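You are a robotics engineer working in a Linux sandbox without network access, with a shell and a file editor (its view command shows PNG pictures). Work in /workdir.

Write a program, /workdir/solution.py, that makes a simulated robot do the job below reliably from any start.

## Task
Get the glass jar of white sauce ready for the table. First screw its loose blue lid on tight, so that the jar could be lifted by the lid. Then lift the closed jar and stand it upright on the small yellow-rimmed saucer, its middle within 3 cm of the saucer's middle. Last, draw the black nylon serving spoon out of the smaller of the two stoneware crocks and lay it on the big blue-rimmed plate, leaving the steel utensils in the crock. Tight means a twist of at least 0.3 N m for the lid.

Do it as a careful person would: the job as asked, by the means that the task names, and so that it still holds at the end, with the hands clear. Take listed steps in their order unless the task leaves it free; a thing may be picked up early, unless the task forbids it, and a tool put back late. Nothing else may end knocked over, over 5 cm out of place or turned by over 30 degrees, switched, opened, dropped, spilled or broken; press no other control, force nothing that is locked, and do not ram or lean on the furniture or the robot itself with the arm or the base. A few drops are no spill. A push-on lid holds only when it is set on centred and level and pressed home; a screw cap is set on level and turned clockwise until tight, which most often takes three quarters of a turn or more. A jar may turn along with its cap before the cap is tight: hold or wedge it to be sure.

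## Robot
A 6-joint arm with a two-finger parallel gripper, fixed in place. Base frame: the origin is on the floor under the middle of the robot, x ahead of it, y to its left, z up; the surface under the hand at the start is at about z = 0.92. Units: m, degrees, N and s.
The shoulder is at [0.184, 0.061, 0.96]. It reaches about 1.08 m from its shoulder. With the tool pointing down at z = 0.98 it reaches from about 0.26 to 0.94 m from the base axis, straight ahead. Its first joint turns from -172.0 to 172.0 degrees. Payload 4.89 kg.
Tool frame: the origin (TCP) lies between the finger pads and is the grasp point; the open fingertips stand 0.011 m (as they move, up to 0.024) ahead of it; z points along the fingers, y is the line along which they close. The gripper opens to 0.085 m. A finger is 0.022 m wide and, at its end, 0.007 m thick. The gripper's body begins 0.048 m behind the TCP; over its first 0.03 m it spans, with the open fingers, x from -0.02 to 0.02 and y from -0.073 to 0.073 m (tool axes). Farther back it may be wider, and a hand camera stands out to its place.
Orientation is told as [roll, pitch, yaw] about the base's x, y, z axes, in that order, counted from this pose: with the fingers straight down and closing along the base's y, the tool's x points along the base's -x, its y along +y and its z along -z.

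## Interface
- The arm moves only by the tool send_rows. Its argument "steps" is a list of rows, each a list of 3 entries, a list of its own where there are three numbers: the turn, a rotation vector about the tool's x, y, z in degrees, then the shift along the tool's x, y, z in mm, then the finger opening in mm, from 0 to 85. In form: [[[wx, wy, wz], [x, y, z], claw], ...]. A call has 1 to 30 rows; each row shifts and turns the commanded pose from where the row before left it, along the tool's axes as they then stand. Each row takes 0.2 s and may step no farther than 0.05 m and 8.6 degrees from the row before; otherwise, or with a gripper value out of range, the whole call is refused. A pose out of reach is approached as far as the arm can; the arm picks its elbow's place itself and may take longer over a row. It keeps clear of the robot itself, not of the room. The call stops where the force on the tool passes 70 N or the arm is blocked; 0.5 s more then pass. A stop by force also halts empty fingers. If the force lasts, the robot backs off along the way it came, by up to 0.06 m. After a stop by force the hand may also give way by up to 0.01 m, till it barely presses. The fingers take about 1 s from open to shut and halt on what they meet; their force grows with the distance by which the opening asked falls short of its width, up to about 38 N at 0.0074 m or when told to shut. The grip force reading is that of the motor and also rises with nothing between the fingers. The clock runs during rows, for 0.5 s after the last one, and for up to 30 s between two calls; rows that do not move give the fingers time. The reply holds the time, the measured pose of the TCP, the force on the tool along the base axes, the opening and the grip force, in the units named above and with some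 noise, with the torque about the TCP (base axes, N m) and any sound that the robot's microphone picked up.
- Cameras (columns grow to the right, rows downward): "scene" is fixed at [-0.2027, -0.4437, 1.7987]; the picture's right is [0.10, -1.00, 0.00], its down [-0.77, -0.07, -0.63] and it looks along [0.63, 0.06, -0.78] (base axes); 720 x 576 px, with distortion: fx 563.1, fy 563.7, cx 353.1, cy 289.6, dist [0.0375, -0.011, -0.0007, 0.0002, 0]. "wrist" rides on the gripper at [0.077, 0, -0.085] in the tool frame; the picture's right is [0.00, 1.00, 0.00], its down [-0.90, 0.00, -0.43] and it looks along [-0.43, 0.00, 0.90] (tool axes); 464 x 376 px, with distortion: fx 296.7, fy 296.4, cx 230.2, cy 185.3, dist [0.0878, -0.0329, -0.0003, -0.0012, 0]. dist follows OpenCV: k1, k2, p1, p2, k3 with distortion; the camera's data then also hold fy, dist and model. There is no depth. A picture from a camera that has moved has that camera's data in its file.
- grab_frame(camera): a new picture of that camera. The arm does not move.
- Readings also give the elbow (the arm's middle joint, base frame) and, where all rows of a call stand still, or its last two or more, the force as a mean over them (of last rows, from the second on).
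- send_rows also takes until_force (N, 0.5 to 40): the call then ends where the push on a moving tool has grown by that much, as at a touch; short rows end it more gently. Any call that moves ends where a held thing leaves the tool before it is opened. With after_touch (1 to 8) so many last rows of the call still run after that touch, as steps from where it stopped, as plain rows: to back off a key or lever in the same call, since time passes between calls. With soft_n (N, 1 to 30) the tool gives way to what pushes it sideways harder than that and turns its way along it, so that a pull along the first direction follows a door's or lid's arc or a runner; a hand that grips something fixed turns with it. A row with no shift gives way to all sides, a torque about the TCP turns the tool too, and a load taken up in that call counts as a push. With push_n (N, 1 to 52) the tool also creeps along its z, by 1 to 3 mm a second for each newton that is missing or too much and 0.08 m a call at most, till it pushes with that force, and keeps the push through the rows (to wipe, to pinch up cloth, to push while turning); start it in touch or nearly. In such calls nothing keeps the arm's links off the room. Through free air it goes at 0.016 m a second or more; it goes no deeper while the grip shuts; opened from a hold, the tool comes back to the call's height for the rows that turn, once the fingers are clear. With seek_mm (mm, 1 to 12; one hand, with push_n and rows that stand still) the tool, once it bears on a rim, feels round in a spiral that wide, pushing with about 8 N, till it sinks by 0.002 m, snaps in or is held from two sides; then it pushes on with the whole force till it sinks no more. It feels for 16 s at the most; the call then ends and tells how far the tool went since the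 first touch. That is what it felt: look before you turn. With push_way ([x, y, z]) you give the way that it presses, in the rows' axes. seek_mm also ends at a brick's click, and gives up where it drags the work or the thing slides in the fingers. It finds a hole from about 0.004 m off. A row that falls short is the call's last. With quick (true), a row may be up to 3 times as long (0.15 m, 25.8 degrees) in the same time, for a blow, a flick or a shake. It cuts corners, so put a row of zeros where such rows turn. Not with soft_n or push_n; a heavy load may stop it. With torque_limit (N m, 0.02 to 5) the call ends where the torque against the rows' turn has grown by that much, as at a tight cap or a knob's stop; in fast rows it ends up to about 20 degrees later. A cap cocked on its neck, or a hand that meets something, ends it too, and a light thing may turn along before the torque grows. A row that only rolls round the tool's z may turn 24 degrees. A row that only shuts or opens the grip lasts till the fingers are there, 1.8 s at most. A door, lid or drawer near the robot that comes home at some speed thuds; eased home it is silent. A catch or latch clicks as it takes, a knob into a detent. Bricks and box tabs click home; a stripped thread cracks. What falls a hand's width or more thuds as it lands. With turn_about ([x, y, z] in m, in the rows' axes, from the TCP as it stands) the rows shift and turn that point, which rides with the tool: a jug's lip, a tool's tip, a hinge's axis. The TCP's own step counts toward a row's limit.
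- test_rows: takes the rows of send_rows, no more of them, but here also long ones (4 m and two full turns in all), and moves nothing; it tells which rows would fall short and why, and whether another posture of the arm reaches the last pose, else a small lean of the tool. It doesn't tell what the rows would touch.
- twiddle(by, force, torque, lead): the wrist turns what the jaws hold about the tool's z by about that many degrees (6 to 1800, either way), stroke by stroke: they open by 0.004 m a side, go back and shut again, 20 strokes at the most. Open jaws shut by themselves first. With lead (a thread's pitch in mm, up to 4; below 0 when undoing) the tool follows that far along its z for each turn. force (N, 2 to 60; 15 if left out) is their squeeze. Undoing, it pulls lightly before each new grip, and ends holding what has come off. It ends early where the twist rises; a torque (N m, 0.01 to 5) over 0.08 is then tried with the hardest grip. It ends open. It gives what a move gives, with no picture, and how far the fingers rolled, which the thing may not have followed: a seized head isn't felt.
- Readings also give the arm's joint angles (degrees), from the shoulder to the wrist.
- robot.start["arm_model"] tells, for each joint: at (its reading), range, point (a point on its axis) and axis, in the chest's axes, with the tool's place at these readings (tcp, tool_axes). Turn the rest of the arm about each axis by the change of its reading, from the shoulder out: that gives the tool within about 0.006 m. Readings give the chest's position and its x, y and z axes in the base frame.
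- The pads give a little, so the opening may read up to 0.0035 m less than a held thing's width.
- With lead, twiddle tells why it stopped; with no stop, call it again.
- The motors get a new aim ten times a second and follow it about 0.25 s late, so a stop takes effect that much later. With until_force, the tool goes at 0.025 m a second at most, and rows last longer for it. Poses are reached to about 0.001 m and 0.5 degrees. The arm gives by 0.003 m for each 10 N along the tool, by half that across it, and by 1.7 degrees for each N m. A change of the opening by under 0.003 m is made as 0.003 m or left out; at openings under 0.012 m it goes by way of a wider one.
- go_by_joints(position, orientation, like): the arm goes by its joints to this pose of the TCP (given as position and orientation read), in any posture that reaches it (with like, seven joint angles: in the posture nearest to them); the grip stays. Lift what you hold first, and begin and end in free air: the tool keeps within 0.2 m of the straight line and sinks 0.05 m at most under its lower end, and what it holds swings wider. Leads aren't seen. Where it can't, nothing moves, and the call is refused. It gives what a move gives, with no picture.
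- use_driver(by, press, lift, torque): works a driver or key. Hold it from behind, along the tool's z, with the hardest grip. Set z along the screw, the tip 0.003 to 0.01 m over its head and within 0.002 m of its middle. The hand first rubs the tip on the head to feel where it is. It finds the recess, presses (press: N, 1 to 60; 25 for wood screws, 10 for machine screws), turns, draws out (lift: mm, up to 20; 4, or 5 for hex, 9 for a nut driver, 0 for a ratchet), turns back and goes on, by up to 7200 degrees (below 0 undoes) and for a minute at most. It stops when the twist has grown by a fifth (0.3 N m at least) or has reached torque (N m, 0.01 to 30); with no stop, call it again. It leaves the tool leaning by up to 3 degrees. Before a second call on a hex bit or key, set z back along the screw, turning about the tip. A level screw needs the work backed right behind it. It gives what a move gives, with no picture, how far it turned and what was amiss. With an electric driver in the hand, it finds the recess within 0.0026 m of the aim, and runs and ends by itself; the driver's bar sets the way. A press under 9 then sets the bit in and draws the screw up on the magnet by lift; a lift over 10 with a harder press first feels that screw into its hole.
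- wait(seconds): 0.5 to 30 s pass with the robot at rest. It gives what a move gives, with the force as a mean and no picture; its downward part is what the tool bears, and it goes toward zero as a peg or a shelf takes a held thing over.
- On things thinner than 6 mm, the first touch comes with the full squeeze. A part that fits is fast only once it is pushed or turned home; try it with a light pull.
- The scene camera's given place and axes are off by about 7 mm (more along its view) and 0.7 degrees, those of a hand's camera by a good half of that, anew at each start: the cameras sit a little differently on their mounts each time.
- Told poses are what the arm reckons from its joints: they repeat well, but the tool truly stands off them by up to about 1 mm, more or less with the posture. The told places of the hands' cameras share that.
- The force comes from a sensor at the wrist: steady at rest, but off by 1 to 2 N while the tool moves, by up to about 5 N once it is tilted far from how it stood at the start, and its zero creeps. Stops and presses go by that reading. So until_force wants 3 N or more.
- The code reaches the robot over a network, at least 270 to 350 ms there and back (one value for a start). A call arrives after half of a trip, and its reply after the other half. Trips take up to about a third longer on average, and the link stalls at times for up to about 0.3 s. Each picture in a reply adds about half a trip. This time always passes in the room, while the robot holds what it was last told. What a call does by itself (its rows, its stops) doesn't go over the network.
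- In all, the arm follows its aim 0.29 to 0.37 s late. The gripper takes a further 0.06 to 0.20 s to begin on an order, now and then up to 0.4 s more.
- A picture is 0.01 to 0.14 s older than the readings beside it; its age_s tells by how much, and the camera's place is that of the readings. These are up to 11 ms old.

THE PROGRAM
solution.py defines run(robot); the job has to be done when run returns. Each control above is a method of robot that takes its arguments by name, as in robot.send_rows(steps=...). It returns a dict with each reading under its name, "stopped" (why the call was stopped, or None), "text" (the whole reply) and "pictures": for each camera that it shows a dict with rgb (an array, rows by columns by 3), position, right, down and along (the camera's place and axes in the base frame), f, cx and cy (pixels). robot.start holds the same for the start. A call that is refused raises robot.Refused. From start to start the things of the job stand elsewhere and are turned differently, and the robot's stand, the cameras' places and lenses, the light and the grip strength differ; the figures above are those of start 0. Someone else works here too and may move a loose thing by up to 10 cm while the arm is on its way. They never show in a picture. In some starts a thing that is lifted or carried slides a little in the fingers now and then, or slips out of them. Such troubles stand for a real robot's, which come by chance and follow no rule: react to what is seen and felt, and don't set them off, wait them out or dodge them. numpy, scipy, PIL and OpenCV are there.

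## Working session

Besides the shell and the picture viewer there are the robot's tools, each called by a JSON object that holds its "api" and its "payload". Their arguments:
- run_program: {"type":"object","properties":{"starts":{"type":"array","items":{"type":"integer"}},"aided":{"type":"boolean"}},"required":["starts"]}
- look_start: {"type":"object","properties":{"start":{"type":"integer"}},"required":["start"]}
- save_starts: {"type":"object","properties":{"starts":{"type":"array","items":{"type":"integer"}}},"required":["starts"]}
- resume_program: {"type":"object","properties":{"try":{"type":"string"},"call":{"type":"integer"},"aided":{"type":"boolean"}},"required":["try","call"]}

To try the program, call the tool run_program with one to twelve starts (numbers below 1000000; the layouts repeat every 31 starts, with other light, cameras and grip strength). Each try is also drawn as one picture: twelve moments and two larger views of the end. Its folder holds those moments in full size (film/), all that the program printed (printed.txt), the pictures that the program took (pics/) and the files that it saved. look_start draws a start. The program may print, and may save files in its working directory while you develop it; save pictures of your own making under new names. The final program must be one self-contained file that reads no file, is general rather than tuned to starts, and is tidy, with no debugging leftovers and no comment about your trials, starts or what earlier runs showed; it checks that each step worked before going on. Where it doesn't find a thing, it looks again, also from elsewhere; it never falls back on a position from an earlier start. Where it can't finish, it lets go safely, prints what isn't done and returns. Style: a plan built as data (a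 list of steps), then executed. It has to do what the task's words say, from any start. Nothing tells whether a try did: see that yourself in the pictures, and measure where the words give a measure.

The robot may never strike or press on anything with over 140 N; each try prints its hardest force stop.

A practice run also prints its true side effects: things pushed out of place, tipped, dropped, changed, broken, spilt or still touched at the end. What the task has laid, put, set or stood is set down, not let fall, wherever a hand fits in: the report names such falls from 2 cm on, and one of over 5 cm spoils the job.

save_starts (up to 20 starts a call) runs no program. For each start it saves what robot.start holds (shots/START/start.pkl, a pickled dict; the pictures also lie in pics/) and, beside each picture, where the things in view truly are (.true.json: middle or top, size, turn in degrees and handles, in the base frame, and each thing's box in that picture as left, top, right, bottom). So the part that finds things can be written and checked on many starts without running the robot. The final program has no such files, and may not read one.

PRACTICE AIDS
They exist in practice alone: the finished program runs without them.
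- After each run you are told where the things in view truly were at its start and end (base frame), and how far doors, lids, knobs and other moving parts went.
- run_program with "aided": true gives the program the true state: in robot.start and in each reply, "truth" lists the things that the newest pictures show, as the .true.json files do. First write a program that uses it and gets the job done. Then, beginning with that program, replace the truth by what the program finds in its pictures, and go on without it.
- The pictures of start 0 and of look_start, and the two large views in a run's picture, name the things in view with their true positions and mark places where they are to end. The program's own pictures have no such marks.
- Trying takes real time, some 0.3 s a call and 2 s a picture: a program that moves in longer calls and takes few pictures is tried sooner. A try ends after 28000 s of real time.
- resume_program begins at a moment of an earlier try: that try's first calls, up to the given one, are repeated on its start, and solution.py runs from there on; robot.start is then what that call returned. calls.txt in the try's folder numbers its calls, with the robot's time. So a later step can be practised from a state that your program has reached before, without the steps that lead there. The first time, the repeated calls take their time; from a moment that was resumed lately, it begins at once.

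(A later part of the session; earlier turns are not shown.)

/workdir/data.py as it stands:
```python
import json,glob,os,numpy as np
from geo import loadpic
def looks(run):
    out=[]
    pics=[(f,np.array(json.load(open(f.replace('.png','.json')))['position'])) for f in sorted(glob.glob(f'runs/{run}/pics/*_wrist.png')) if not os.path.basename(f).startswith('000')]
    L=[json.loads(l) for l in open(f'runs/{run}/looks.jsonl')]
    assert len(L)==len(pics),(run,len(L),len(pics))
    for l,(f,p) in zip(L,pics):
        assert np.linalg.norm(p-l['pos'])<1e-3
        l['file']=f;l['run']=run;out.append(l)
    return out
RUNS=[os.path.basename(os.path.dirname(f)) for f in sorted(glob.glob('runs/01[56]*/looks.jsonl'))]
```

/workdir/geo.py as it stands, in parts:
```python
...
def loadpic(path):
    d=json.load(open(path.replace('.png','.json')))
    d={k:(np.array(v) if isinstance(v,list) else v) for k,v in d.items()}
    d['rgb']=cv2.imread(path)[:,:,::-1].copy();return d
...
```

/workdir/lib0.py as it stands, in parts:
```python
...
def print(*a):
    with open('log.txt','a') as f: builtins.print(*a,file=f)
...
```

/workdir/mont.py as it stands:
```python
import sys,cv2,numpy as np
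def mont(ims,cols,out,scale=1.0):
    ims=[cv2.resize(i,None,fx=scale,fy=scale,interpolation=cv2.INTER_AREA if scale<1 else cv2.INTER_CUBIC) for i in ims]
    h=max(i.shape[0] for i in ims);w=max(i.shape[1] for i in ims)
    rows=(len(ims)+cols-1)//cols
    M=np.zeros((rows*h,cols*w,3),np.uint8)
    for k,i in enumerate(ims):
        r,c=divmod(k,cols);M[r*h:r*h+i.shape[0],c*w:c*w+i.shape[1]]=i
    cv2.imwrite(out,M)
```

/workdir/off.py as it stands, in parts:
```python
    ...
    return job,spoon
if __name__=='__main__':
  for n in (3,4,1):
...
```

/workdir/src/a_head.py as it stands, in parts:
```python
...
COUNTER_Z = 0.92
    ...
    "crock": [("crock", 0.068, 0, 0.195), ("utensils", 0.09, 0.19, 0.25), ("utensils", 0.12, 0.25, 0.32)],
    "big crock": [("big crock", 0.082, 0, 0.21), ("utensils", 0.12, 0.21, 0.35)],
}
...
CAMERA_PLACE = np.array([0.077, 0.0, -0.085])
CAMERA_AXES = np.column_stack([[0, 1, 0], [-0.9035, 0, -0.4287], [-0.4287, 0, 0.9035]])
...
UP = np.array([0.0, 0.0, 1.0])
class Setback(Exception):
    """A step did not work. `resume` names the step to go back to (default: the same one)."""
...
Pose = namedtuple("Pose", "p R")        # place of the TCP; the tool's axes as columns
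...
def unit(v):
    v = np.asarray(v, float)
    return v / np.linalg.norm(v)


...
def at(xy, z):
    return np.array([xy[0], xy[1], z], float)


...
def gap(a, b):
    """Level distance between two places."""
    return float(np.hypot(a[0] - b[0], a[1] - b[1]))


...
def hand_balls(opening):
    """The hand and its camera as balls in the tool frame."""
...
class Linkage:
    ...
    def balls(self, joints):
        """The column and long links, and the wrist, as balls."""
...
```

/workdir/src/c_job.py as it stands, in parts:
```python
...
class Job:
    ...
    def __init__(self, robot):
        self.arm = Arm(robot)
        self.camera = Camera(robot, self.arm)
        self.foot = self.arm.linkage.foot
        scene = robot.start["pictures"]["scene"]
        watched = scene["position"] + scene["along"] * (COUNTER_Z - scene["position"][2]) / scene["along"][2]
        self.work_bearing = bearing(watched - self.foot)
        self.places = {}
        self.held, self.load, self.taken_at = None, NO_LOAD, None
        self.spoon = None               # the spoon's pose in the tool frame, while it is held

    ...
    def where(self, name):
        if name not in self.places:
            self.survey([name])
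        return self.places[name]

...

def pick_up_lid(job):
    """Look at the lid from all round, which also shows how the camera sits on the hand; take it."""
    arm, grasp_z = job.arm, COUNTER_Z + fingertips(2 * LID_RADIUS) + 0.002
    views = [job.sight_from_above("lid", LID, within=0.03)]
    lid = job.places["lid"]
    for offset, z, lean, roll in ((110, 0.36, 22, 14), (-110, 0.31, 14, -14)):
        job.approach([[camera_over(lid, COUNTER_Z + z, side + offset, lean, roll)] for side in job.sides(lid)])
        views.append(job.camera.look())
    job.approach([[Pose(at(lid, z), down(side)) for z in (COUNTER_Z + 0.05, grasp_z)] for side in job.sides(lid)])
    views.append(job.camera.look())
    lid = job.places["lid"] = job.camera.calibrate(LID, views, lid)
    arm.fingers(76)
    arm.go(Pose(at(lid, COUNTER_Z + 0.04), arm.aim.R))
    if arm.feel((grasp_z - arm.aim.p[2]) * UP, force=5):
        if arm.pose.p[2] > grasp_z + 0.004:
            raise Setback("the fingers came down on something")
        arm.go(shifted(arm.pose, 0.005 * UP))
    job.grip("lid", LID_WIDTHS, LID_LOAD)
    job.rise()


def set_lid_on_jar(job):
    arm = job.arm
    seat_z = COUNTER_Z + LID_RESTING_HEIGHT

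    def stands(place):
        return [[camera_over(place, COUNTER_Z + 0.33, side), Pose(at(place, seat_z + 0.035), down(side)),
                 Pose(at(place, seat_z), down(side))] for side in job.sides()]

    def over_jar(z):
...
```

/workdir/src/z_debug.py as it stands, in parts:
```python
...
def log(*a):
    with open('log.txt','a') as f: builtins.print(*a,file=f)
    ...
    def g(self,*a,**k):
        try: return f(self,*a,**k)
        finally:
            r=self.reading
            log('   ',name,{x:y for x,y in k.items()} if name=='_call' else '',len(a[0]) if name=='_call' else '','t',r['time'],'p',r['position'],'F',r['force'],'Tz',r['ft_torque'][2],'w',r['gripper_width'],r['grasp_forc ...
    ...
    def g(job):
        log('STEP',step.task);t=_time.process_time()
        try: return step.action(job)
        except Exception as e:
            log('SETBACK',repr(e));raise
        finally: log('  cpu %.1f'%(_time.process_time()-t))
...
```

```bash
cd /workdir; cat > src/b_vision.py <<'EOF'


# ---------------------------------------------------------------- seeing

# A round, upright thing: the map in which it stands out, its lower and upper rim as
# (radius, height over the counter), and the share of its outline that has to show.
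Shape = namedtuple("Shape", "tone lower upper needed")

LID = Shape("blue", (0.0303, 0.0005), (0.0295, 0.0135), 0.55)
LID_ON_JAR = Shape("blue", (0.0303, 0.1495), (0.0295, 0.1625), 0.55)
JAR = Shape("bright", (0.037, 0.006), (0.036, 0.112), 0.45)
JAR_MOUTH = Shape("bright", (0.0225, 0.15), (0.0225, 0.15), 0.55)
SAUCER = Shape("bright", (0.069, 0.018), (0.069, 0.018), 0.55)
PLATE = Shape("bright", (0.123, 0.023), (0.123, 0.023), 0.55)
SHAPES = {"lid": LID, "jar": JAR, "saucer": SAUCER, "plate": PLATE,
          "crock": Shape("tan", (0.064, 0.004), (0.066, 0.15), 0.4),
          "big crock": Shape("tan", (0.078, 0.004), (0.08, 0.16), 0.4)}

MOUNT_SPREAD = np.array([0.003] * 3 + [0.006] * 3)      # how far the camera may sit off (m, rad)


class View:
    """A picture of the hand's camera, as maps in which a step of 1 is a clear contrast."""

    def __init__(self, picture, camera, hand, screen):
        self.camera, self.hand = camera, hand
        self.told = Pose(np.array(picture["position"]),
                         np.column_stack([picture["right"], picture["down"], picture["along"]]))
        self.K = np.array([[picture["f"], 0, picture["cx"]], [0, picture["fy"], picture["cy"]], [0, 0, 1]])
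        self.dist = np.array(picture["dist"], float)
        rgb = cv2.GaussianBlur(np.asarray(picture["rgb"], np.float32), (0, 0), 0.8)
        red, green, blue = np.moveaxis(rgb, 2, 0)
        self.maps = {"bright": np.log(rgb.max(2) + 15) / 0.45,
                     "blue": (blue - red) / (blue + red + 25) / 0.25,
                     "tan": (green - blue) / (green + blue + 25) / 0.1}
        self.fine = {"bright": rgb.max(2), "blue": blue - red, "tan": green - blue}
        self.size = np.array(red.shape[::-1])
        self.clear = self._clear_of(screen)

    def _clear_of(self, balls):
        """Which pixels are not covered by these balls (given in the tool frame)."""
        columns, rows = np.meshgrid(*(np.arange(0, n, 4.0) for n in self.size))
        rays = self.rays(np.stack([columns, rows], -1)) @ CAMERA_AXES.T
        rays /= np.linalg.norm(rays, axis=-1, keepdims=True)
        towards = balls[:, :3] - CAMERA_PLACE
        covered = rays @ towards.T > np.sqrt(np.maximum(np.sum(towards ** 2, 1) - balls[:, 3] ** 2, 0))
        return ~covered.any(-1)

    def pose(self, mount=None):
        """Where the camera truly was, given how it sits on its mount."""
        mount = self.camera.mount if mount is None else mount
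        return Pose(self.told.p + self.told.R @ mount[:3], self.told.R @ cv2.Rodrigues(mount[3:])[0])

    def rays(self, pixels):
        flat = cv2.undistortPoints(pixels.reshape(-1, 1, 2).astype(float), self.K, self.dist).reshape(pixels.shape)
        return np.concatenate([flat, np.ones(flat.shape[:-1] + (1,))], -1)

    def project(self, points):
        """The pixels of these places; far outside the picture for places that the camera cannot see."""
        pose = self.pose()
        X, Y, Z = np.moveaxis((points - pose.p) @ pose.R, -1, 0)
        x, y = X / np.maximum(Z, 1e-3), Y / np.maximum(Z, 1e-3)
        r2 = np.minimum(x * x + y * y, 2.0)
        k1, k2, p1, p2, k3 = self.dist
        radial = 1 + r2 * (k1 + r2 * (k2 + r2 * k3))
        u = x * radial + 2 * p1 * x * y + p2 * (r2 + 2 * x * x)
        v = y * radial + 2 * p2 * x * y + p1 * (r2 + 2 * y * y)
        return np.stack([u, v], -1) * np.diag(self.K)[:2] + self.K[:2, 2]

    def shows(self, pixels):
        inside = np.all((pixels >= 1) & (pixels < self.size - 2), -1)
        cells = (np.clip(pixels, 0, self.size - 1) / 4).astype(int)
        return inside & self.clear[cells[..., 1], cells[..., 0]]


def sample(image, pixels):
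    return map_coordinates(image, [pixels[..., 1], pixels[..., 0]], order=1, mode="nearest")


def outline(shape, places, eye, count):
    """A shape's outline at each place, as seen from the eye.

    Gives, for each of its points, the spot on the axis, the way out from it, the radius there
    and whether it does lie on the outline.
    """
    (r0, z0), (r1, z1) = shape.lower, shape.upper
    offset = (eye - places)[:, None]
    distance, facing = np.hypot(offset[..., 0], offset[..., 1]), np.arctan2(offset[..., 1], offset[..., 0])
    tangent = np.arccos(np.minimum(r1 / np.maximum(distance, 1e-6), 1))
    around = np.linspace(-np.pi, np.pi, count, endpoint=False) + 0 * tangent
    levels = np.linspace(0, 1, int(count * (z1 - z0) / (8 * r1)) + 2)[1:-1] + 0 * tangent
    angles = facing + np.hstack([around, tangent + 0 * levels, -tangent + 0 * levels])
    share = np.hstack([np.abs(around) >= tangent, levels, levels])
    counts = np.hstack([np.ones(around.shape, bool)] + [(distance > 2 * r1) & (levels > 0)] * 2)
    axis = places[:, None] + (COUNTER_Z + z0 + share * (z1 - z0))[..., None] * UP
    return axis, np.stack([np.cos(angles), np.sin(angles), 0 * angles], -1), r0 + share * (r1 - r0), counts


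def likeness(shape, views, places, band):
    """For each place, the share of the shape's outline there that the pictures bear out."""
    support, seen = np.zeros(len(places)), np.zeros(len(places))
    for view in views:
        middles = view.project(at_level(places, COUNTER_Z + shape.lower[1]))
        near = np.flatnonzero(np.all(np.abs(middles - view.size / 2) < 0.7 * view.size, 1))
        axis, out, radius, counts = outline(shape, places[near], view.pose().p, 32)
        inner, outer = (view.project(axis + (radius + step)[..., None] * out) for step in (-band, band))
        counts &= view.shows(inner) & view.shows(outer)
        tone = view.maps[shape.tone]
        support[near] += np.sum(counts * np.clip(sample(tone, inner) - sample(tone, outer), -1, 1), 1)
        seen[near] += counts.sum(1)
    return support / np.maximum(seen + 3, 22)


def at_level(places, z):
    return places * [1, 1, 0] + z * UP


def grid(middle, reach, step):
    x, y = np.meshgrid(*[np.arange(-reach, reach + step / 2, step)] * 2)
    return at(middle, 0) + np.column_stack([x.ravel(), y.ravel(), 0 * x.ravel()])[np.hypot(x, y).ravel() <= reach]


Edges = namedtuple("Edges", "view rays z radius")


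def edges(shape, view, place, band):
    """The sharpest steps in the picture across the shape's outline, within the band."""
    axis, out, radius, counts = (part[0] for part in outline(shape, place[None], view.pose().p, 120))
    steps = np.linspace(-band, band, 41)
    pixels = view.project(axis[:, None] + (radius[:, None] + steps)[..., None] * out[:, None])
    drop = -np.gradient(sample(view.fine[shape.tone], pixels), axis=1)
    peak = np.argmax(drop, 1)
    weights = np.maximum(drop - 0.6 * drop.max(1, keepdims=True), 0) * (np.abs(np.arange(41) - peak[:, None]) < 8)
    tone = sample(view.maps[shape.tone], pixels)
    counts &= view.shows(pixels).all(1) & (peak > 1) & (peak < 39) & (np.ptp(tone, axis=1) > 0.4) & weights.any(1)
    found = np.sum(pixels * weights[..., None], 1)[counts] / weights[counts].sum(1, keepdims=True)
    return Edges(view, view.rays(found) if len(found) else np.zeros((0, 3)), axis[counts, 2], radius[counts])


def misfit(found, place, mount=None):
    """By how many pixels these edges lie outside the outline of a shape at that place."""
    pose = found.view.pose(mount)
    rays = found.rays @ pose.R.T
    depth = (found.z + place[2] - pose.p[2]) / rays[:, 2]
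    spots = pose.p + depth[:, None] * rays - place
    out = spots[:, :2] / np.hypot(spots[:, :1], spots[:, 1:2])
    slant = np.hypot(1, np.sum(out * rays[:, :2], 1) / rays[:, 2])
    return (np.hypot(spots[:, 0], spots[:, 1]) - found.radius) / slant * found.view.K[0, 0] / depth


def robust_fit(residuals, first, scale):
    return least_squares(residuals, first, loss="cauchy", f_scale=0.7, x_scale=scale).x


def polish(shape, views, place, free=2):
    """Fit a shape's place (with three free values: its height too) to the edges in the pictures."""
    place = np.array(place, float)
    for band in (0.007, 0.004, 0.003):
        found = [edges(shape, view, place, band) for view in views]
        if sum(len(part.z) for part in found) < 20:
            return None
        place[:free] = robust_fit(lambda x: np.concatenate([misfit(part, np.r_[x, place[free:]]) for part in found]),
                                  place[:free], 0.001)
    return place


def best_place(shape, views, places, band):
    scores = likeness(shape, views, places, band)
    if scores.max() < shape.needed:
        return None
    return polish(shape, views, places[np.argmax(scores)])


def locate(shape, views, near):
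    """The place of a thing that is thought to stand near the given one; None if it does not show."""
    return best_place(shape, views, grid(near, 0.13, 0.004), 0.006)


def find_things(names, views, foot):
    places = grid(foot, 1.05, 0.008)
    found = {name: best_place(SHAPES[name], views, places, 0.008) for name in names}
    return {name: place for name, place in found.items() if place is not None}


class Camera:
    """The hand's camera, and what is known of how it sits on its mount."""

    def __init__(self, robot, arm):
        self.robot, self.arm = robot, arm
        self.mount = np.zeros(6)

    def look(self, load=()):
        picture = self.robot.grab_frame(camera="wrist")["pictures"]["wrist"]
        return View(picture, self, self.arm.pose, np.vstack([hand_balls(self.arm.width)[:-2], *load]))

    def calibrate(self, shape, views, near):
        """Fit the mount and the thing's place to views of it from several sides; gives that place."""
        places = [locate(shape, [view], near) for view in views]
        if any(place is None for place in places):
            raise Setback("a view of the lid shows no lid")
        place, mount = np.mean(places, 0), self.mount
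        found = [edges(shape, view, place, 0.003) for view, place in zip(views, places)]

        def residuals(x):
            return np.concatenate([misfit(part, at(x[6:], 0), x[:6]) for part in found] + [x[:6] / MOUNT_SPREAD])

        x = least_squares(residuals, np.r_[mount, place[:2]], x_scale=0.001).x
        x = robust_fit(residuals, x, 0.001)
        self.mount = x[:6]
        return at(x[6:], 0)
EOF
cat > vis.py <<'EOF'
import numpy as np,cv2,json
exec(open('/workdir/src/a_head.py').read()+open('/workdir/src/b_vision.py').read())
from data import looks,RUNS
from geo import loadpic
from mont import mont
class Cam(Camera):
    def __init__(s): s.mount=np.zeros(6)
def mk(l,cam,load=True):
    pic=loadpic(l['file'])
    ld=[np.array(l['load']).reshape(-1,4)] if (load and l['load']) else []
    v=View(pic,cam,Pose(np.array(l['p']),np.array(l['R'])),np.vstack([hand_balls(l['width'])[:-2]]+ld));v.rgb=pic['rgb'];v.l=l
    return v
NAME={'lid':'lid','jar':'jar of pasta sauce','saucer':'saucer','plate':'dinner plate'}
def truth(l,name):
    T=l['truth']
    if 'crock' in name:
        u,n=unit([1,1,0]),unit([1,-1,0]);p=at(T['serving spoon']['centre'],0)+0.029*u-0.015*n
        return p+(0.185*u+0.02*n if name=='big crock' else 0)
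    return at(T[NAME[name]]['centre'],0)
def draw(v,items=(),mask=True):
    im=v.rgb[:,:,::-1].copy()
    if mask:
        m=cv2.resize((~v.clear).astype(np.uint8),None,fx=4,fy=4,interpolation=cv2.INTER_NEAREST)[:im.shape[0],:im.shape[1]]>0
        im[m,1]=np.clip(im[m,1].astype(int)+50,0,255)
    for shape,p in items:
        a,o,r,c=(x[0] for x in outline(shape,p[None],v.pose().p,48))
        for q in v.project(a+r[:,None]*o)[c]:
            if abs(q).max()<2000: cv2.circle(im,(int(round(q[0])),int(round(q[1]))),1,(0,0,255),-1)
    return im
EOF
python3 - <<'EOF'
from vis import *
L=looks('016_start4');cam=Cam()
ims=[]
for k in (1,2,7,9,20,25):
    v=mk(L[k],cam);ims.append(draw(v,[(SHAPES[n],truth(L[k],n)) for n in SHAPES]))
mont(ims,3,'v/a.png')
EOF
```

```text
(no output)
```

View /workdir/v/a.png

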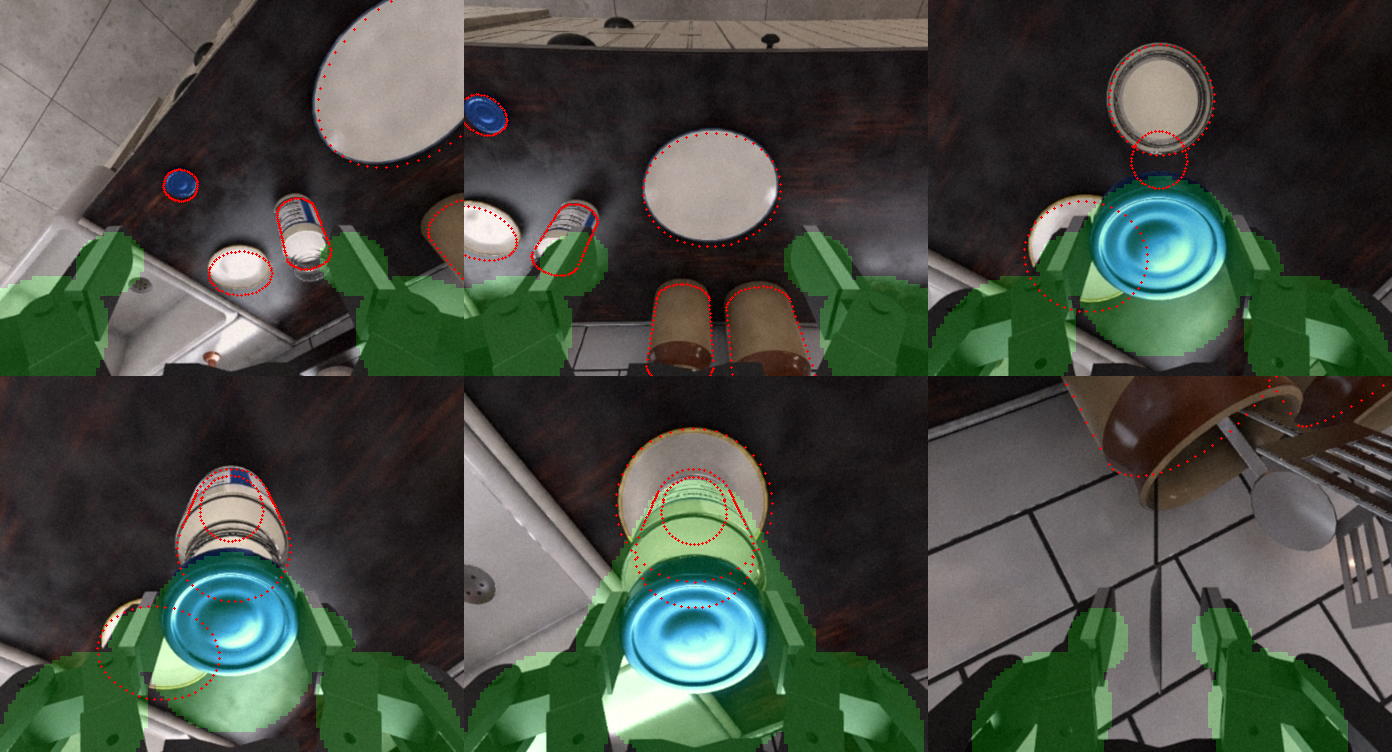

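```bash
cd /workdir; sed -i 's/        return ~covered.any(-1)/        return cv2.dilate(covered.any(-1).astype(np.uint8), np.ones((3, 3), np.uint8)) == 0/' src/b_vision.py; cat > t1.py <<'EOF'
from vis import *
import time
foot=np.array([0.06,0,0]);G=grid(foot,1.05,0.008)
for r in RUNS:
    L=[l for l in looks(r) if l['stack'][:2]==['survey','look_around']];cam=Cam();V=[mk(l,cam) for l in L]
    t=time.time();o=[]
    for n,sh in SHAPES.items():
        s=likeness(sh,V,G,0.008);T=truth(L[-1],n);d=np.linalg.norm(G-T,axis=1)
        k=np.argmax(np.where(d<0.03,s,-9));k2=np.argmax(np.where(d>0.04,s,-9))
        p=polish(sh,V,G[k])
        o.append('%s %.2f/%.2f %s'%(n[:5],s[k],s[k2],'--' if p is None else '%2.0f'%(1000*gap(p,T))))
    print(r[4:].ljust(8),' | '.join(o),'%.1fs'%(time.time()-t))
EOF
python3 t1.py
```

```text
start1   lid 0.96/0.45  2 | jar 0.97/0.57  5 | sauce 0.94/0.66  6 | plate 0.93/0.42  3 | crock 0.85/0.62  6 | big c 0.84/0.84  1 3.0s
start19  lid 0.96/0.35  2 | jar 0.93/0.61  3 | sauce 0.80/0.68  2 | plate 0.95/0.43  2 | crock 0.79/0.55  1 | big c 0.80/0.58  2 2.7s
start3   lid 0.95/0.39  7 | jar 0.88/0.68  5 | sauce 0.87/0.70  3 | plate 0.96/0.51  4 | crock 0.77/0.54  8 | big c 0.74/0.49  5 2.8s
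start0   lid 0.96/0.44  4 | jar 0.95/0.61  8 | sauce 0.80/0.67  7 | plate 0.96/0.56  4 | crock 0.75/0.61  5 | big c 0.85/0.75  6 2.7s
start10  lid 0.96/0.41  4 | jar 0.72/0.59  9 | sauce 0.86/0.64  3 | plate 0.96/0.50  6 | crock 0.79/0.60  4 | big c 0.77/0.57  3 3.0s
start11  lid 0.97/0.31  3 | jar 0.97/0.63  6 | sauce 0.93/0.62  9 | plate 0.95/0.34  7 | crock 0.69/0.52 11 | big c 0.84/0.61  8 3.0s
start12  lid 0.86/0.42  6 | jar 0.93/0.80  4 | sauce 0.91/0.60 10 | plate 0.94/0.51  6 | crock 0.76/0.51  7 | big c 0.83/0.82 11 3.0s
start13  lid 0.96/0.48  3 | jar 0.66/0.66  0 | sauce 0.78/0.71  3 | plate 0.96/0.45  3 | crock 0.73/0.58  1 | big c 0.81/0.82  3 2.8s
start2   lid 0.96/0.35  6 | jar 0.91/0.72 14 | sauce 0.92/0.63 15 | plate 0.94/0.40 12 | crock 0.72/0.54 17 | big c 0.75/0.64 11 3.0s
start4   lid 0.97/0.38  3 | jar 0.74/0.62 12 | sauce 0.82/0.68 16 | plate 0.94/0.43  6 | crock 0.80/0.56 19 | big c 0.74/0.52 18 2.9s
start5   lid 0.97/0.47  6 | jar 0.76/0.63 16 | sauce 0.90/0.61 18 | plate 0.94/0.36  8 | crock 0.74/0.62 21 | big c 0.80/0.63 12 2.9s
start6   lid 0.96/0.37  5 | jar 0.95/0.71 12 | sauce 0.94/0.64 12 | plate 0.95/0.45 14 | crock 0.77/0.51 16 | big c 0.77/0.63 19 2.8s
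start7   lid 0.96/0.47  9 | jar 0.80/0.56 12 | sauce 0.70/0.65 11 | plate 0.86/0.44 10 | crock 0.70/0.57 10 | big c 0.80/0.39 12 2.8s
start8   lid 0.95/0.39  2 | jar 0.92/0.83  4 | sauce 0.96/0.82  6 | plate 0.93/0.43  2 | crock 0.80/0.56  5 | big c 0.79/0.55  4 3.0s
start9   lid 0.97/0.40  3 | jar 0.96/0.71  5 | sauce 0.95/0.62  7 | plate 0.94/0.47  4 | crock 0.66/0.53  9 | big c 0.82/0.49  5 2.9s
```

```bash
cd /workdir; cat > t2.py <<'EOF'
from vis import *
foot=np.array([0.06,0,0]);G=grid(foot,1.05,0.008)
ims=[]
for r,n in [('016_start12','jar'),('016_start13','jar'),('016_start8','jar'),('016_start8','saucer'),('016_start13','saucer'),('016_start7','saucer'),('016_start13','big crock'),('016_start10','jar')]:
    L=[l for l in looks(r) if l['stack'][:2]==['survey','look_around']];cam=Cam();V=[mk(l,cam) for l in L]
    sh=SHAPES[n];s=likeness(sh,V,G,0.008);T=truth(L[-1],n);d=np.linalg.norm(G-T,axis=1)
    k=np.argmax(np.where(d<0.03,s,-9));k2=np.argmax(np.where(d>0.04,s,-9))
    print(r,n,G[k2].round(2),s[k].round(2),s[k2].round(2))
    ims+=[draw(v,[(sh,G[k]),(sh,G[k2])],False) for v in V]
mont(ims,6,'v/a.png',0.62)
EOF
python3 t2.py
```

```text
016_start12 jar [-0.42 -0.71  0.  ] 0.93 0.8
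016_start13 jar [ 0.69 -0.56  0.  ] 0.66 0.66
016_start8 jar [0.42 0.03 0.  ] 0.92 0.83
016_start8 saucer [ 0.61 -0.59  0.  ] 0.96 0.82
016_start13 saucer [ 0.82 -0.47  0.  ] 0.78 0.71
016_start7 saucer [ 0.64 -0.54  0.  ] 0.7 0.65
016_start13 big crock [ 0.69 -0.61  0.  ] 0.81 0.82
016_start10 jar [ 0.47 -0.63  0.  ] 0.72 0.59
```

View /workdir/v/a.png

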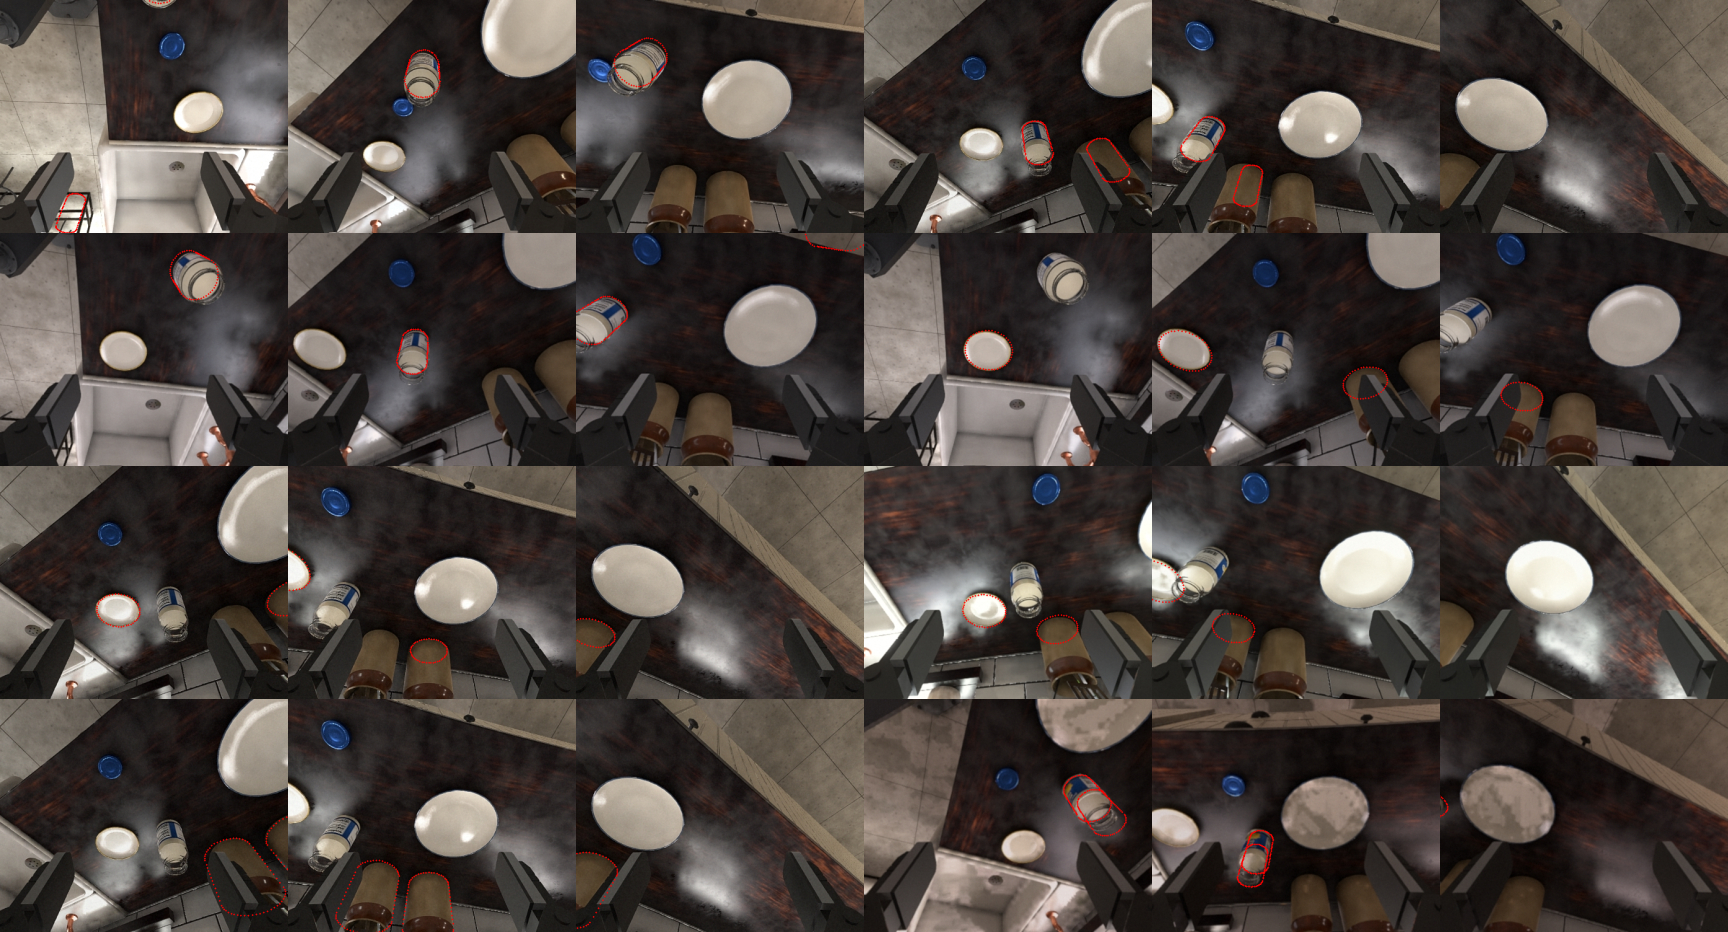

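```bash
cd /workdir; cat > t1.py <<'EOF'
from vis import *
import time,sys
foot=np.array([0.06,0,0]);G=grid(foot,1.0,0.008)
def like(shape, views, places, band, prior):
    support, seen = np.zeros(len(places)), np.zeros(len(places))
    for view in views:
        middles = view.project(at_level(places, COUNTER_Z + shape.lower[1]))
        near = np.flatnonzero(np.all(np.abs(middles - view.size / 2) < 0.7 * view.size, 1))
        axis, out, radius, counts = outline(shape, places[near], view.pose().p, 32)
        inner, outer = (view.project(axis + (radius + step)[..., None] * out) for step in (-band, band))
        counts &= view.shows(inner) & view.shows(outer)
        tone = view.maps[shape.tone]
        support[near] += np.sum(counts * np.clip(sample(tone, inner) - sample(tone, outer), -1, 1), 1)
        seen[near] += counts.sum(1)
    return support / (seen+prior)
for r in RUNS:
    L=[l for l in looks(r) if l['stack'][:2]==['survey','look_around']];cam=Cam();V=[mk(l,cam) for l in L]
    t=time.time();o=[];free=np.ones(len(G),bool);done=[]
    for n in ['crock','big crock','plate','lid','saucer','jar']:
        sh=SHAPES[n]
        s=like(sh,V,G,0.007,14);T=truth(L[-1],n);d=np.linalg.norm(G-T,axis=1)
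        for q,rr in done: s[np.linalg.norm(G-q,axis=1)<0.8*(rr+sh.lower[0])]=-1
        k=np.argmax(np.where(d<0.03,s,-9));k2=np.argmax(np.where(d>0.04,s,-9))
        done.append((G[k],sh.lower[0]))
        o.append('%s %.2f/%.2f'%(n[:5],s[k],s[k2]))
    print(r[4:].ljust(8),' | '.join(o),'%.1fs'%(time.time()-t))
EOF
python3 t1.py
```

```text
start1   crock 0.63/0.48 | big c 0.64/0.35 | plate 0.80/0.30 | lid 0.84/0.35 | sauce 0.77/0.37 | jar 0.87/0.49 2.5s
start19  crock 0.69/0.46 | big c 0.63/0.31 | plate 0.79/0.30 | lid 0.83/0.26 | sauce 0.66/0.38 | jar 0.85/0.42 2.5s
start3   crock 0.58/0.39 | big c 0.58/0.39 | plate 0.85/0.32 | lid 0.78/0.30 | sauce 0.59/0.36 | jar 0.79/0.45 2.3s
start0   crock 0.63/0.49 | big c 0.70/0.33 | plate 0.84/0.35 | lid 0.83/0.35 | sauce 0.62/0.40 | jar 0.82/0.47 2.3s
start10  crock 0.62/0.42 | big c 0.56/0.32 | plate 0.84/0.32 | lid 0.83/0.34 | sauce 0.72/0.37 | jar 0.66/0.50 2.3s
start11  crock 0.56/0.45 | big c 0.61/0.43 | plate 0.79/0.27 | lid 0.86/0.27 | sauce 0.74/0.34 | jar 0.90/0.47 2.4s
start12  crock 0.66/0.43 | big c 0.63/0.33 | plate 0.77/0.29 | lid 0.82/0.31 | sauce 0.76/0.37 | jar 0.86/0.54 2.4s
start13  crock 0.58/0.48 | big c 0.66/0.35 | plate 0.84/0.31 | lid 0.83/0.37 | sauce 0.63/0.39 | jar 0.62/0.45 2.3s
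start2   crock 0.57/0.43 | big c 0.59/0.38 | plate 0.77/0.29 | lid 0.82/0.26 | sauce 0.72/0.31 | jar 0.80/0.52 2.4s
start4   crock 0.68/0.41 | big c 0.52/0.33 | plate 0.78/0.31 | lid 0.87/0.31 | sauce 0.67/0.37 | jar 0.59/0.43 2.6s
start5   crock 0.47/0.46 | big c 0.59/0.32 | plate 0.76/0.26 | lid 0.85/0.33 | sauce 0.74/0.33 | jar 0.64/0.50 2.5s
start6   crock 0.68/0.39 | big c 0.60/0.31 | plate 0.81/0.29 | lid 0.83/0.30 | sauce 0.77/0.40 | jar 0.89/0.47 2.6s
start7   crock 0.55/0.48 | big c 0.66/0.30 | plate 0.74/0.36 | lid 0.83/0.35 | sauce 0.55/0.36 | jar 0.72/0.41 2.5s
start8   crock 0.62/0.44 | big c 0.61/0.42 | plate 0.75/0.27 | lid 0.81/0.31 | sauce 0.82/0.41 | jar 0.82/0.54 2.7s
start9   crock 0.49/0.40 | big c 0.62/0.35 | plate 0.77/0.28 | lid 0.86/0.34 | sauce 0.82/0.34 | jar 0.87/0.52 2.4s
```

```bash
cd /workdir; python3 - <<'EOF'
p='src/b_vision.py';s=open(p).read()
s=s.replace("def likeness(shape, views, places, band):","def likeness(shape, views, places, band, doubt):")
s=s.replace("return support / np.maximum(seen + 3, 22)","return support / (seen + doubt)")
a=s.index("def best_place(");b=s.index("class Camera")
s=s[:a]+'''def locate(shape, views, near):
    """The place of a thing that is thought to stand near the given one; None if it does not show."""
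    places = grid(near, 0.13, 0.004)
    scores = likeness(shape, views, places, 0.006, doubt=8)
    return polish(shape, views, places[np.argmax(scores)]) if scores.max() >= shape.needed else None


'''+s[b:]
open(p,'w').write(s)
EOF
cat > t3.py <<'EOF'
from vis import *
import vis,pickle
np.set_printoptions(suppress=True,linewidth=200)
def lidviews(L,cam):
    k=[i for i,l in enumerate(L) if l['stack'][0]=='pick_up_lid'][:3]
    return [mk(L[i],cam) for i in [k[0]-1]+k]
M={}
if __name__=='__main__':
  for r in RUNS:
    L=looks(r);cam=Cam();V=lidviews(L,cam);T=truth(V[0].l,'lid')
    p=cam.calibrate(LID,V,T);M[r]=cam.mount
    res=[misfit(edges(LID,v,p,0.003),p) for v in V]
    o=' '.join('%d:%.2f/%.2f'%(len(x),np.median(x),np.median(abs(x))) for x in res)
    l=[l for l in L if l['stack'][:2]==['sight','set_lid_on_jar']][-1];v=mk(l,cam);J=truth(l,'jar')
    R=np.array(l['R']);e=[]
    for sh in (JAR,JAR_MOUTH):
        q=locate(sh,[v],J);e.append(None if q is None else (1000*R.T@(q-J))[:2].round(1))
    print(r[4:].ljust(8),(cam.mount[:3]*1000).round(1),np.degrees(cam.mount[3:]).round(2),'lid',(1000*V[3].hand.R.T@(p-T))[:2].round(1),o,'jar',*e)
  pickle.dump(M,open('mounts.pkl','wb'))
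EOF
python3 t3.py
```

```text
start1   [3.2 3.  1.6] [ 0.12 -0.23 -0.2 ] lid [0.7 0.7] 112:0.25/0.26 120:0.28/0.30 118:0.08/0.10 126:-0.15/0.17 jar [-0.   4.6] [0.8 1.8]
start19  [-0.2 -0.9 -3.5] [-0.05 -0.36  0.16] lid [ 0.7 -0.8] 117:0.08/0.15 116:-0.02/0.27 120:0.04/0.12 126:-0.11/0.14 jar [ 1.6 -0.2] [ 1.2 -0.8]
start3   [ 1.4  1.3 -1.3] [-0.05  0.12  0.53] lid [-0.1 -0.8] 120:0.26/0.29 120:0.26/0.28 120:0.27/0.27 123:-0.42/0.42 jar [0.2 0.5] [-0.4 -0.3]
start0   [-3.8  3.9 -3.5] [ 0.4  -0.24  0.31] lid [-0.3 -1. ] 120:0.10/0.18 120:0.15/0.22 120:0.06/0.16 127:-1.07/1.07 jar [-3.2  0.8] [-0.   0.8]
start10  [-1.3  6.4  5.7] [0.28 0.4  0.15] lid [-0.2  0.4] 116:0.25/0.29 120:0.28/0.37 120:0.20/0.25 126:-0.33/0.45 jar [-2.7 -0.7] [-0.3  0.7]
start11  [ 0.3  2.4 -4.9] [ 0.07  0.16 -0.28] lid [1.6 0.7] 120:0.24/0.24 120:0.17/0.26 120:0.16/0.18 125:-0.30/0.31 jar [0.2 1.9] [1.2 1.1]
start12  [ 3.6 -1.1 -7. ] [0.44 0.27 0.4 ] lid [-1.4  1.3] 120:0.13/0.18 120:0.03/0.14 120:0.05/0.15 127:-0.17/0.18 jar [0.7 3.8] [-1.8  1.6]
start13  [ 1.7 -2.5 -1.6] [-0.13  0.06  0.28] lid [0.5 1.3] 120:0.09/0.22 120:0.12/0.23 120:0.02/0.12 126:-0.22/0.28 jar [1.5 1.9] [1.3 1.2]
start2   [ 2.   5.6 -2.7] [-0.01 -0.3   0.1 ] lid [0.1 2.2] 120:0.11/0.20 120:0.14/0.27 120:0.07/0.16 128:-0.96/0.96 jar [3.  2.4] [-0.8  2.6]
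start4   [ -0.2   3.7 -13.4] [-0.18  0.25  0.16] lid [ 0.8 -0.2] 120:0.05/0.15 120:0.00/0.16 120:-0.09/0.18 125:-1.26/1.26 jar [ 2.7 -2.1] [0.6 0.5]
start5   [ 4.8  5.2 -4.8] [-0.39 -0.42  0.14] lid [0.3 0.1] 120:0.01/0.15 117:0.11/0.20 120:-0.07/0.15 125:-0.65/0.65 jar [-2.1  1.4] [0.7 0.3]
start6   [-1.   4.6 -0.9] [-0.42  0.61 -0.38] lid [-0.7  0.6] 120:0.03/0.16 120:0.13/0.24 119:0.06/0.12 125:-0.28/0.28 jar [-2.1 -1.2] [-0.6  1.2]
start7   [-2.6  4.   3. ] [-0.12 -0.33  0.14] lid [ 1.2 -0. ] 120:0.25/0.30 120:0.19/0.36 120:0.12/0.13 124:-0.41/0.41 jar [ 1.  -2.4] [1.5 0.2]
start8   [-0.1  3.9 -7. ] [ 0.15 -0.12 -0.15] lid [-0.7 -0.2] 120:0.15/0.19 120:0.17/0.22 120:0.09/0.15 127:-0.54/0.54 jar [-0.7 -0. ] [-0.  -0.1]
start9   [-0.7  4.6 -7.1] [0.49 0.12 0.14] lid [-0.5  1.5] 117:0.18/0.23 120:0.09/0.24 120:0.01/0.15 126:-1.15/1.15 jar [2.2 1. ] [-1.6  1.5]
```

```bash
cd /workdir; cat > t4.py <<'EOF'
from vis import *
from t3 import lidviews
import pickle
np.set_printoptions(suppress=True,linewidth=200)
M=pickle.load(open('mounts.pkl','rb'))
for r in RUNS:
    L=looks(r);cam=Cam();cam.mount=M[r];V=lidviews(L,cam);T=truth(V[0].l,'lid')
    F=[edges(LID,v,locate(LID,[v],T),0.003) for v in V]
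    def res(x):
        return np.concatenate([misfit(p._replace(rays=p.rays*[1+x[8],1+x[8],1]),at(x[6:8],0),x[:6]) for p in F]+[x[:6]/MOUNT_SPREAD])
    x=least_squares(res,np.r_[np.zeros(6),T[:2],0],x_scale=0.001,loss='soft_l1',f_scale=0.5).x
    rs=[misfit(p._replace(rays=p.rays*[1+x[8],1+x[8],1]),at(x[6:8],0),x[:6]) for p in F]
    print(r[4:].ljust(8),V[0].K[0,0],(x[:3]*1000).round(1),np.degrees(x[3:6]).round(2),'f%%%.1f'%(100*x[8]),'lid',(1000*V[3].hand.R.T@(at(x[6:8],0)-T))[:2].round(1),' '.join('%.2f/%.2f'%(np.median(x),np.median(abs(x))) for x in rs))
EOF
python3 t4.py
```

```text
start1   296.7 [ 2.9  3.7 -2.2] [ 0.31 -0.16 -0.21] f%-1.9 lid [0.5 0.6] 0.12/0.19 0.09/0.20 -0.01/0.11 0.16/0.43
start19  296.7 [-0.1 -0.3 -6.2] [ 0.11 -0.37  0.13] f%-1.4 lid [ 0.5 -0.7] -0.06/0.11 -0.08/0.14 -0.07/0.12 0.07/0.19
start3   296.7 [ 0.9  2.3 -6.3] [0.23 0.22 0.48] f%-2.4 lid [-0.4 -0.8] 0.07/0.18 0.01/0.16 0.12/0.19 0.05/0.46
start0   296.7 [-4.   3.6 -8.6] [ 0.39 -0.19  0.25] f%-2.1 lid [-0.5 -1. ] -0.00/0.13 0.00/0.14 -0.00/0.13 0.09/0.48
start10  296.7 [-1.7  7.6  1. ] [0.59 0.49 0.12] f%-2.3 lid [-0.4  0.3] 0.10/0.27 0.07/0.30 0.13/0.19 0.08/0.70
start11  296.7 [ 0.2  3.1 -7.8] [ 0.25  0.18 -0.29] f%-1.4 lid [1.4 0.7] 0.18/0.22 0.03/0.21 0.10/0.16 0.01/0.15
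start12  296.7 [ 3.3 -0.9 -9.4] [0.49 0.31 0.39] f%-1.1 lid [-1.4  1.2] 0.02/0.14 -0.06/0.14 -0.01/0.14 0.07/0.22
start13  296.7 [ 1.5 -1.9 -5.5] [0.04 0.11 0.28] f%-1.8 lid [0.4 1.3] -0.06/0.12 -0.05/0.14 -0.08/0.12 0.18/0.48
start2   296.7 [ 1.9  4.7 -9.4] [-0.12 -0.26  0.1 ] f%-2.8 lid [-0.2  2.4] -0.03/0.11 -0.04/0.15 -0.04/0.14 0.06/0.31
start4   296.7 [  0.6   4.5 -20.1] [-0.05  0.15  0.12] f%-2.1 lid [ 0.9 -0.2] 0.09/0.14 -0.03/0.19 0.10/0.16 0.04/0.37
start5   296.7 [ 4.4  5.5 -9.2] [-0.31 -0.35  0.18] f%-1.7 lid [0.2 0.2] -0.06/0.14 0.02/0.18 -0.05/0.14 0.03/0.40
start6   296.7 [-1.3  5.5 -5.3] [-0.18  0.66 -0.35] f%-2.0 lid [-0.9  0.6] -0.07/0.16 -0.02/0.15 -0.03/0.13 0.12/0.50
start7   296.7 [-3.   5.2 -3.3] [ 0.2  -0.23  0.18] f%-3.1 lid [ 0.8 -0.1] -0.06/0.12 -0.13/0.18 -0.05/0.10 0.26/0.59
start8   296.7 [ -0.3   4.4 -10.9] [ 0.26 -0.09 -0.11] f%-1.5 lid [-0.8 -0.1] 0.10/0.18 0.05/0.20 0.09/0.16 0.14/0.41
start9   296.7 [ -0.1   4.1 -12.5] [0.41 0.03 0.12] f%-2.0 lid [-0.8  1.7] 0.13/0.24 -0.05/0.18 0.04/0.13 0.06/0.34
```

```bash
cd /workdir; cat > t5.py <<'EOF'
from vis import *
import pickle,sys
from scipy.sparse import lil_matrix
np.set_printoptions(suppress=True,linewidth=200)
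M=pickle.load(open('mounts.pkl','rb'))
obs=[];objs={}
for ri,r in enumerate(RUNS):
    L=looks(r);cam=Cam();cam.mount=M[r]*[1,1,0.5,1,1,1]
    for l in L:
        v=mk(l,cam);T=l['truth'];c=[]
        if 'lid' in T and 'lid' in l['seen']:
            z=T['lid']['centre'][2]
            if z<0.93 and T['lid']['tilt']<5: c.append(('lid',LID,'lid',0))
            elif abs(z-1.076)<0.003 and l['width']>0.08: c.append(('lid',LID_ON_JAR,'loj',T['lid']['foot_top_z'][1]-1.0825))
        if 'saucer' in l['seen'] and l['width']>0.08 and 'check' not in str(l['stack']) and 'spoon' not in str(l['stack']): c.append(('saucer',SAUCER,'saucer',0))
        if l['stack'][:2]==['sight','set_lid_on_jar']: c.append(('jar',JAR_MOUTH,'mouth',0))
        for n,sh,kind,dz in c:
            t=truth(l,n);p=locate(sh,[v],t)
            if p is None or gap(p,t)>0.012: continue
            e=edges(sh,v,p,0.003)
            if len(e.z)<90: continue
            key=(ri,kind,tuple(t.round(3)),round(dz,4));objs.setdefault(key,len(objs))
            k=slice(None,None,3)
            obs.append((ri,kind,objs[key],e._replace(rays=e.rays[k],z=e.z[k],radius=e.radius[k]),sh,dz))
print(len(obs),len(objs))
NR=len(RUNS);G=12
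def one(x,o):
    ri,kind,oi,e,sh,dz=o;g=x[:G];m=x[G+7*ri:G+7*ri+7];p=x[G+7*NR+2*oi:][:2]
    if kind in('lid','loj'):
        up=e.z>COUNTER_Z+sh.lower[1]+0.005
        e=e._replace(radius=e.radius+np.where(up,g[2],g[0]),z=e.z+np.where(up,g[3],g[1])+dz+(g[10] if kind=='loj' else 0));b=g[4]
    elif kind=='saucer': e=e._replace(radius=e.radius+g[5],z=e.z+g[6]);b=g[7]
    else: e=e._replace(radius=e.radius+g[8],z=e.z+g[9]);b=0
    return misfit(e._replace(rays=e.rays*[1+m[6],1+m[6],1]),at(p,0),m[:6])-b*1000
T0=np.array([k[2][:2] for k in objs]).ravel()
def res(x):
    return np.concatenate([one(x,o) for o in obs]+[(x[G:G+7*NR].reshape(-1,7)/np.r_[MOUNT_SPREAD,0.02]).ravel()*0.5,(x[G+7*NR:]-T0)/0.001*0.5,x[:G]/0.01*0.5])
x=np.r_[np.zeros(G+7*NR),T0];n=len(res(x));S=lil_matrix((n,len(x)),dtype=int);i=0
for o in obs:
    m=len(o[3].z);S[i:i+m,:G]=1;S[i:i+m,G+7*o[0]:G+7*o[0]+7]=1;S[i:i+m,G+7*NR+2*o[2]:G+7*NR+2*o[2]+2]=1;i+=m
for j in list(range(G,len(x)))+list(range(G)): S[i,j]=1;i+=1
from scipy.optimize._numdiff import approx_derivative,group_columns
grp=group_columns(S)
for it in range(10):
    r=res(x);w=np.ones(n);nn=n-len(x)
    if it>1: w[:nn]=1/np.sqrt(1+(r[:nn]/0.4)**2)
    J=approx_derivative(res,x,method='2-point',abs_step=1e-6,sparsity=(S,grp)).toarray()*w[:,None]
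    x=x-np.linalg.solve(J.T@J,J.T@(r*w))
print('g mm',(x[:G]*1000).round(2))
for ri,r in enumerate(RUNS):
    m=x[G+7*ri:][:7];rs=[one(x,o) for o in obs if o[0]==ri]
    print(r[4:].ljust(8),(m[:3]*1000).round(1),np.degrees(m[3:6]).round(2),'f%%%.2f'%(100*m[6]),len(rs),'%.2f'%np.median(abs(np.concatenate(rs))))
pickle.dump({r:x[G+7*ri:][:7] for ri,r in enumerate(RUNS)},open('ref.pkl','wb'))
EOF
time python3 t5.py
```

```text
232 82
g mm [ -0.78  -3.04  -0.4   -1.57   0.31   1.15  -4.79  -0.12   2.41 -18.45   0.21   0.  ]
start1   [3.  3.3 3.5] [ 0.25 -0.24 -0.22] f%-0.29 17 0.21
start19  [-0.8 -0.3 -2.2] [ 0.19 -0.19 -0.13] f%-0.52 17 0.21
start3   [ 0.9  0.9 -0.6] [0.03 0.19 0.59] f%-0.70 14 0.24
start0   [-4.   2.4 -2.8] [ 0.22 -0.21  0.15] f%-0.42 10 0.16
start10  [-0.1  6.3  7. ] [0.39 0.08 0.29] f%-0.57 15 0.30
start11  [-0.6  2.1 -3.5] [ 0.08  0.36 -0.47] f%-0.36 17 0.19
start12  [ 2.9 -2.1 -5.7] [0.31 0.38 0.28] f%-0.34 14 0.19
start13  [ 1.3 -2.5 -0.7] [-0.01  0.13  0.15] f%-0.62 16 0.19
start2   [ 1.3  3.4 -2.9] [-0.38 -0.17 -0.  ] f%-0.58 15 0.20
start4   [ -0.6   3.1 -11.6] [-0.21  0.31  0.17] f%0.08 14 0.22
start5   [ 4.2  4.1 -3.6] [-0.53 -0.35  0.01] f%-0.27 17 0.20
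start6   [-0.4  4.6  0.8] [-0.32  0.43 -0.34] f%-0.27 17 0.18
start7   [-3.1  3.8  3.9] [-0.06 -0.19  0.01] f%-0.62 17 0.18
start8   [-0.5  3.8 -5.6] [ 0.21 -0.05 -0.24] f%-0.24 16 0.18
start9   [-0.   2.3 -7.6] [ 0.11  0.04 -0.28] f%-0.51 16 0.24
real	0m26.910s
user	0m25.498s
sys	0m2.339s
```

```bash
cd /workdir; sed -i 's/np.r_\[MOUNT_SPREAD,0.02\]/np.r_[MOUNT_SPREAD,0.00001]/' t5.py; python3 t5.py
```

```text
232 82
g mm [ -0.9   -3.39  -0.52  -1.95   0.46   0.95  -4.52   0.03   2.8  -21.96   0.19   0.  ]
start1   [3.  3.  4.4] [ 0.21 -0.23 -0.22] f%0.00 17 0.20
start19  [-0.9 -0.5 -0.8] [ 0.14 -0.17 -0.13] f%-0.00 17 0.21
start3   [0.9 0.6 1. ] [-0.04  0.18  0.6 ] f%-0.00 14 0.24
start0   [-4.   2.1 -1.6] [ 0.16 -0.21  0.14] f%-0.00 10 0.17
start10  [-0.2  6.   8.4] [0.35 0.11 0.3 ] f%-0.00 15 0.30
start11  [-0.6  1.8 -2.4] [ 0.04  0.35 -0.47] f%-0.00 17 0.19
start12  [ 2.9 -2.4 -4.7] [0.27 0.37 0.28] f%0.00 14 0.19
start13  [ 1.2 -2.7  0.9] [-0.05  0.16  0.13] f%-0.00 16 0.19
start2   [ 1.4  3.1 -1.4] [-0.44 -0.19  0.  ] f%-0.00 15 0.21
start4   [ -0.6   3.1 -12. ] [-0.23  0.3   0.17] f%0.00 14 0.22
start5   [ 4.2  3.8 -2.7] [-0.57 -0.35  0.01] f%0.00 17 0.20
start6   [-0.4  4.3  1.7] [-0.36  0.44 -0.34] f%0.00 17 0.18
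start7   [-3.1  3.5  5.3] [-0.14 -0.19  0.  ] f%-0.00 17 0.19
start8   [-0.5  3.6 -4.7] [ 0.17 -0.04 -0.25] f%0.00 16 0.18
start9   [-0.2  2.  -6.2] [ 0.05  0.08 -0.28] f%-0.00 16 0.24
```

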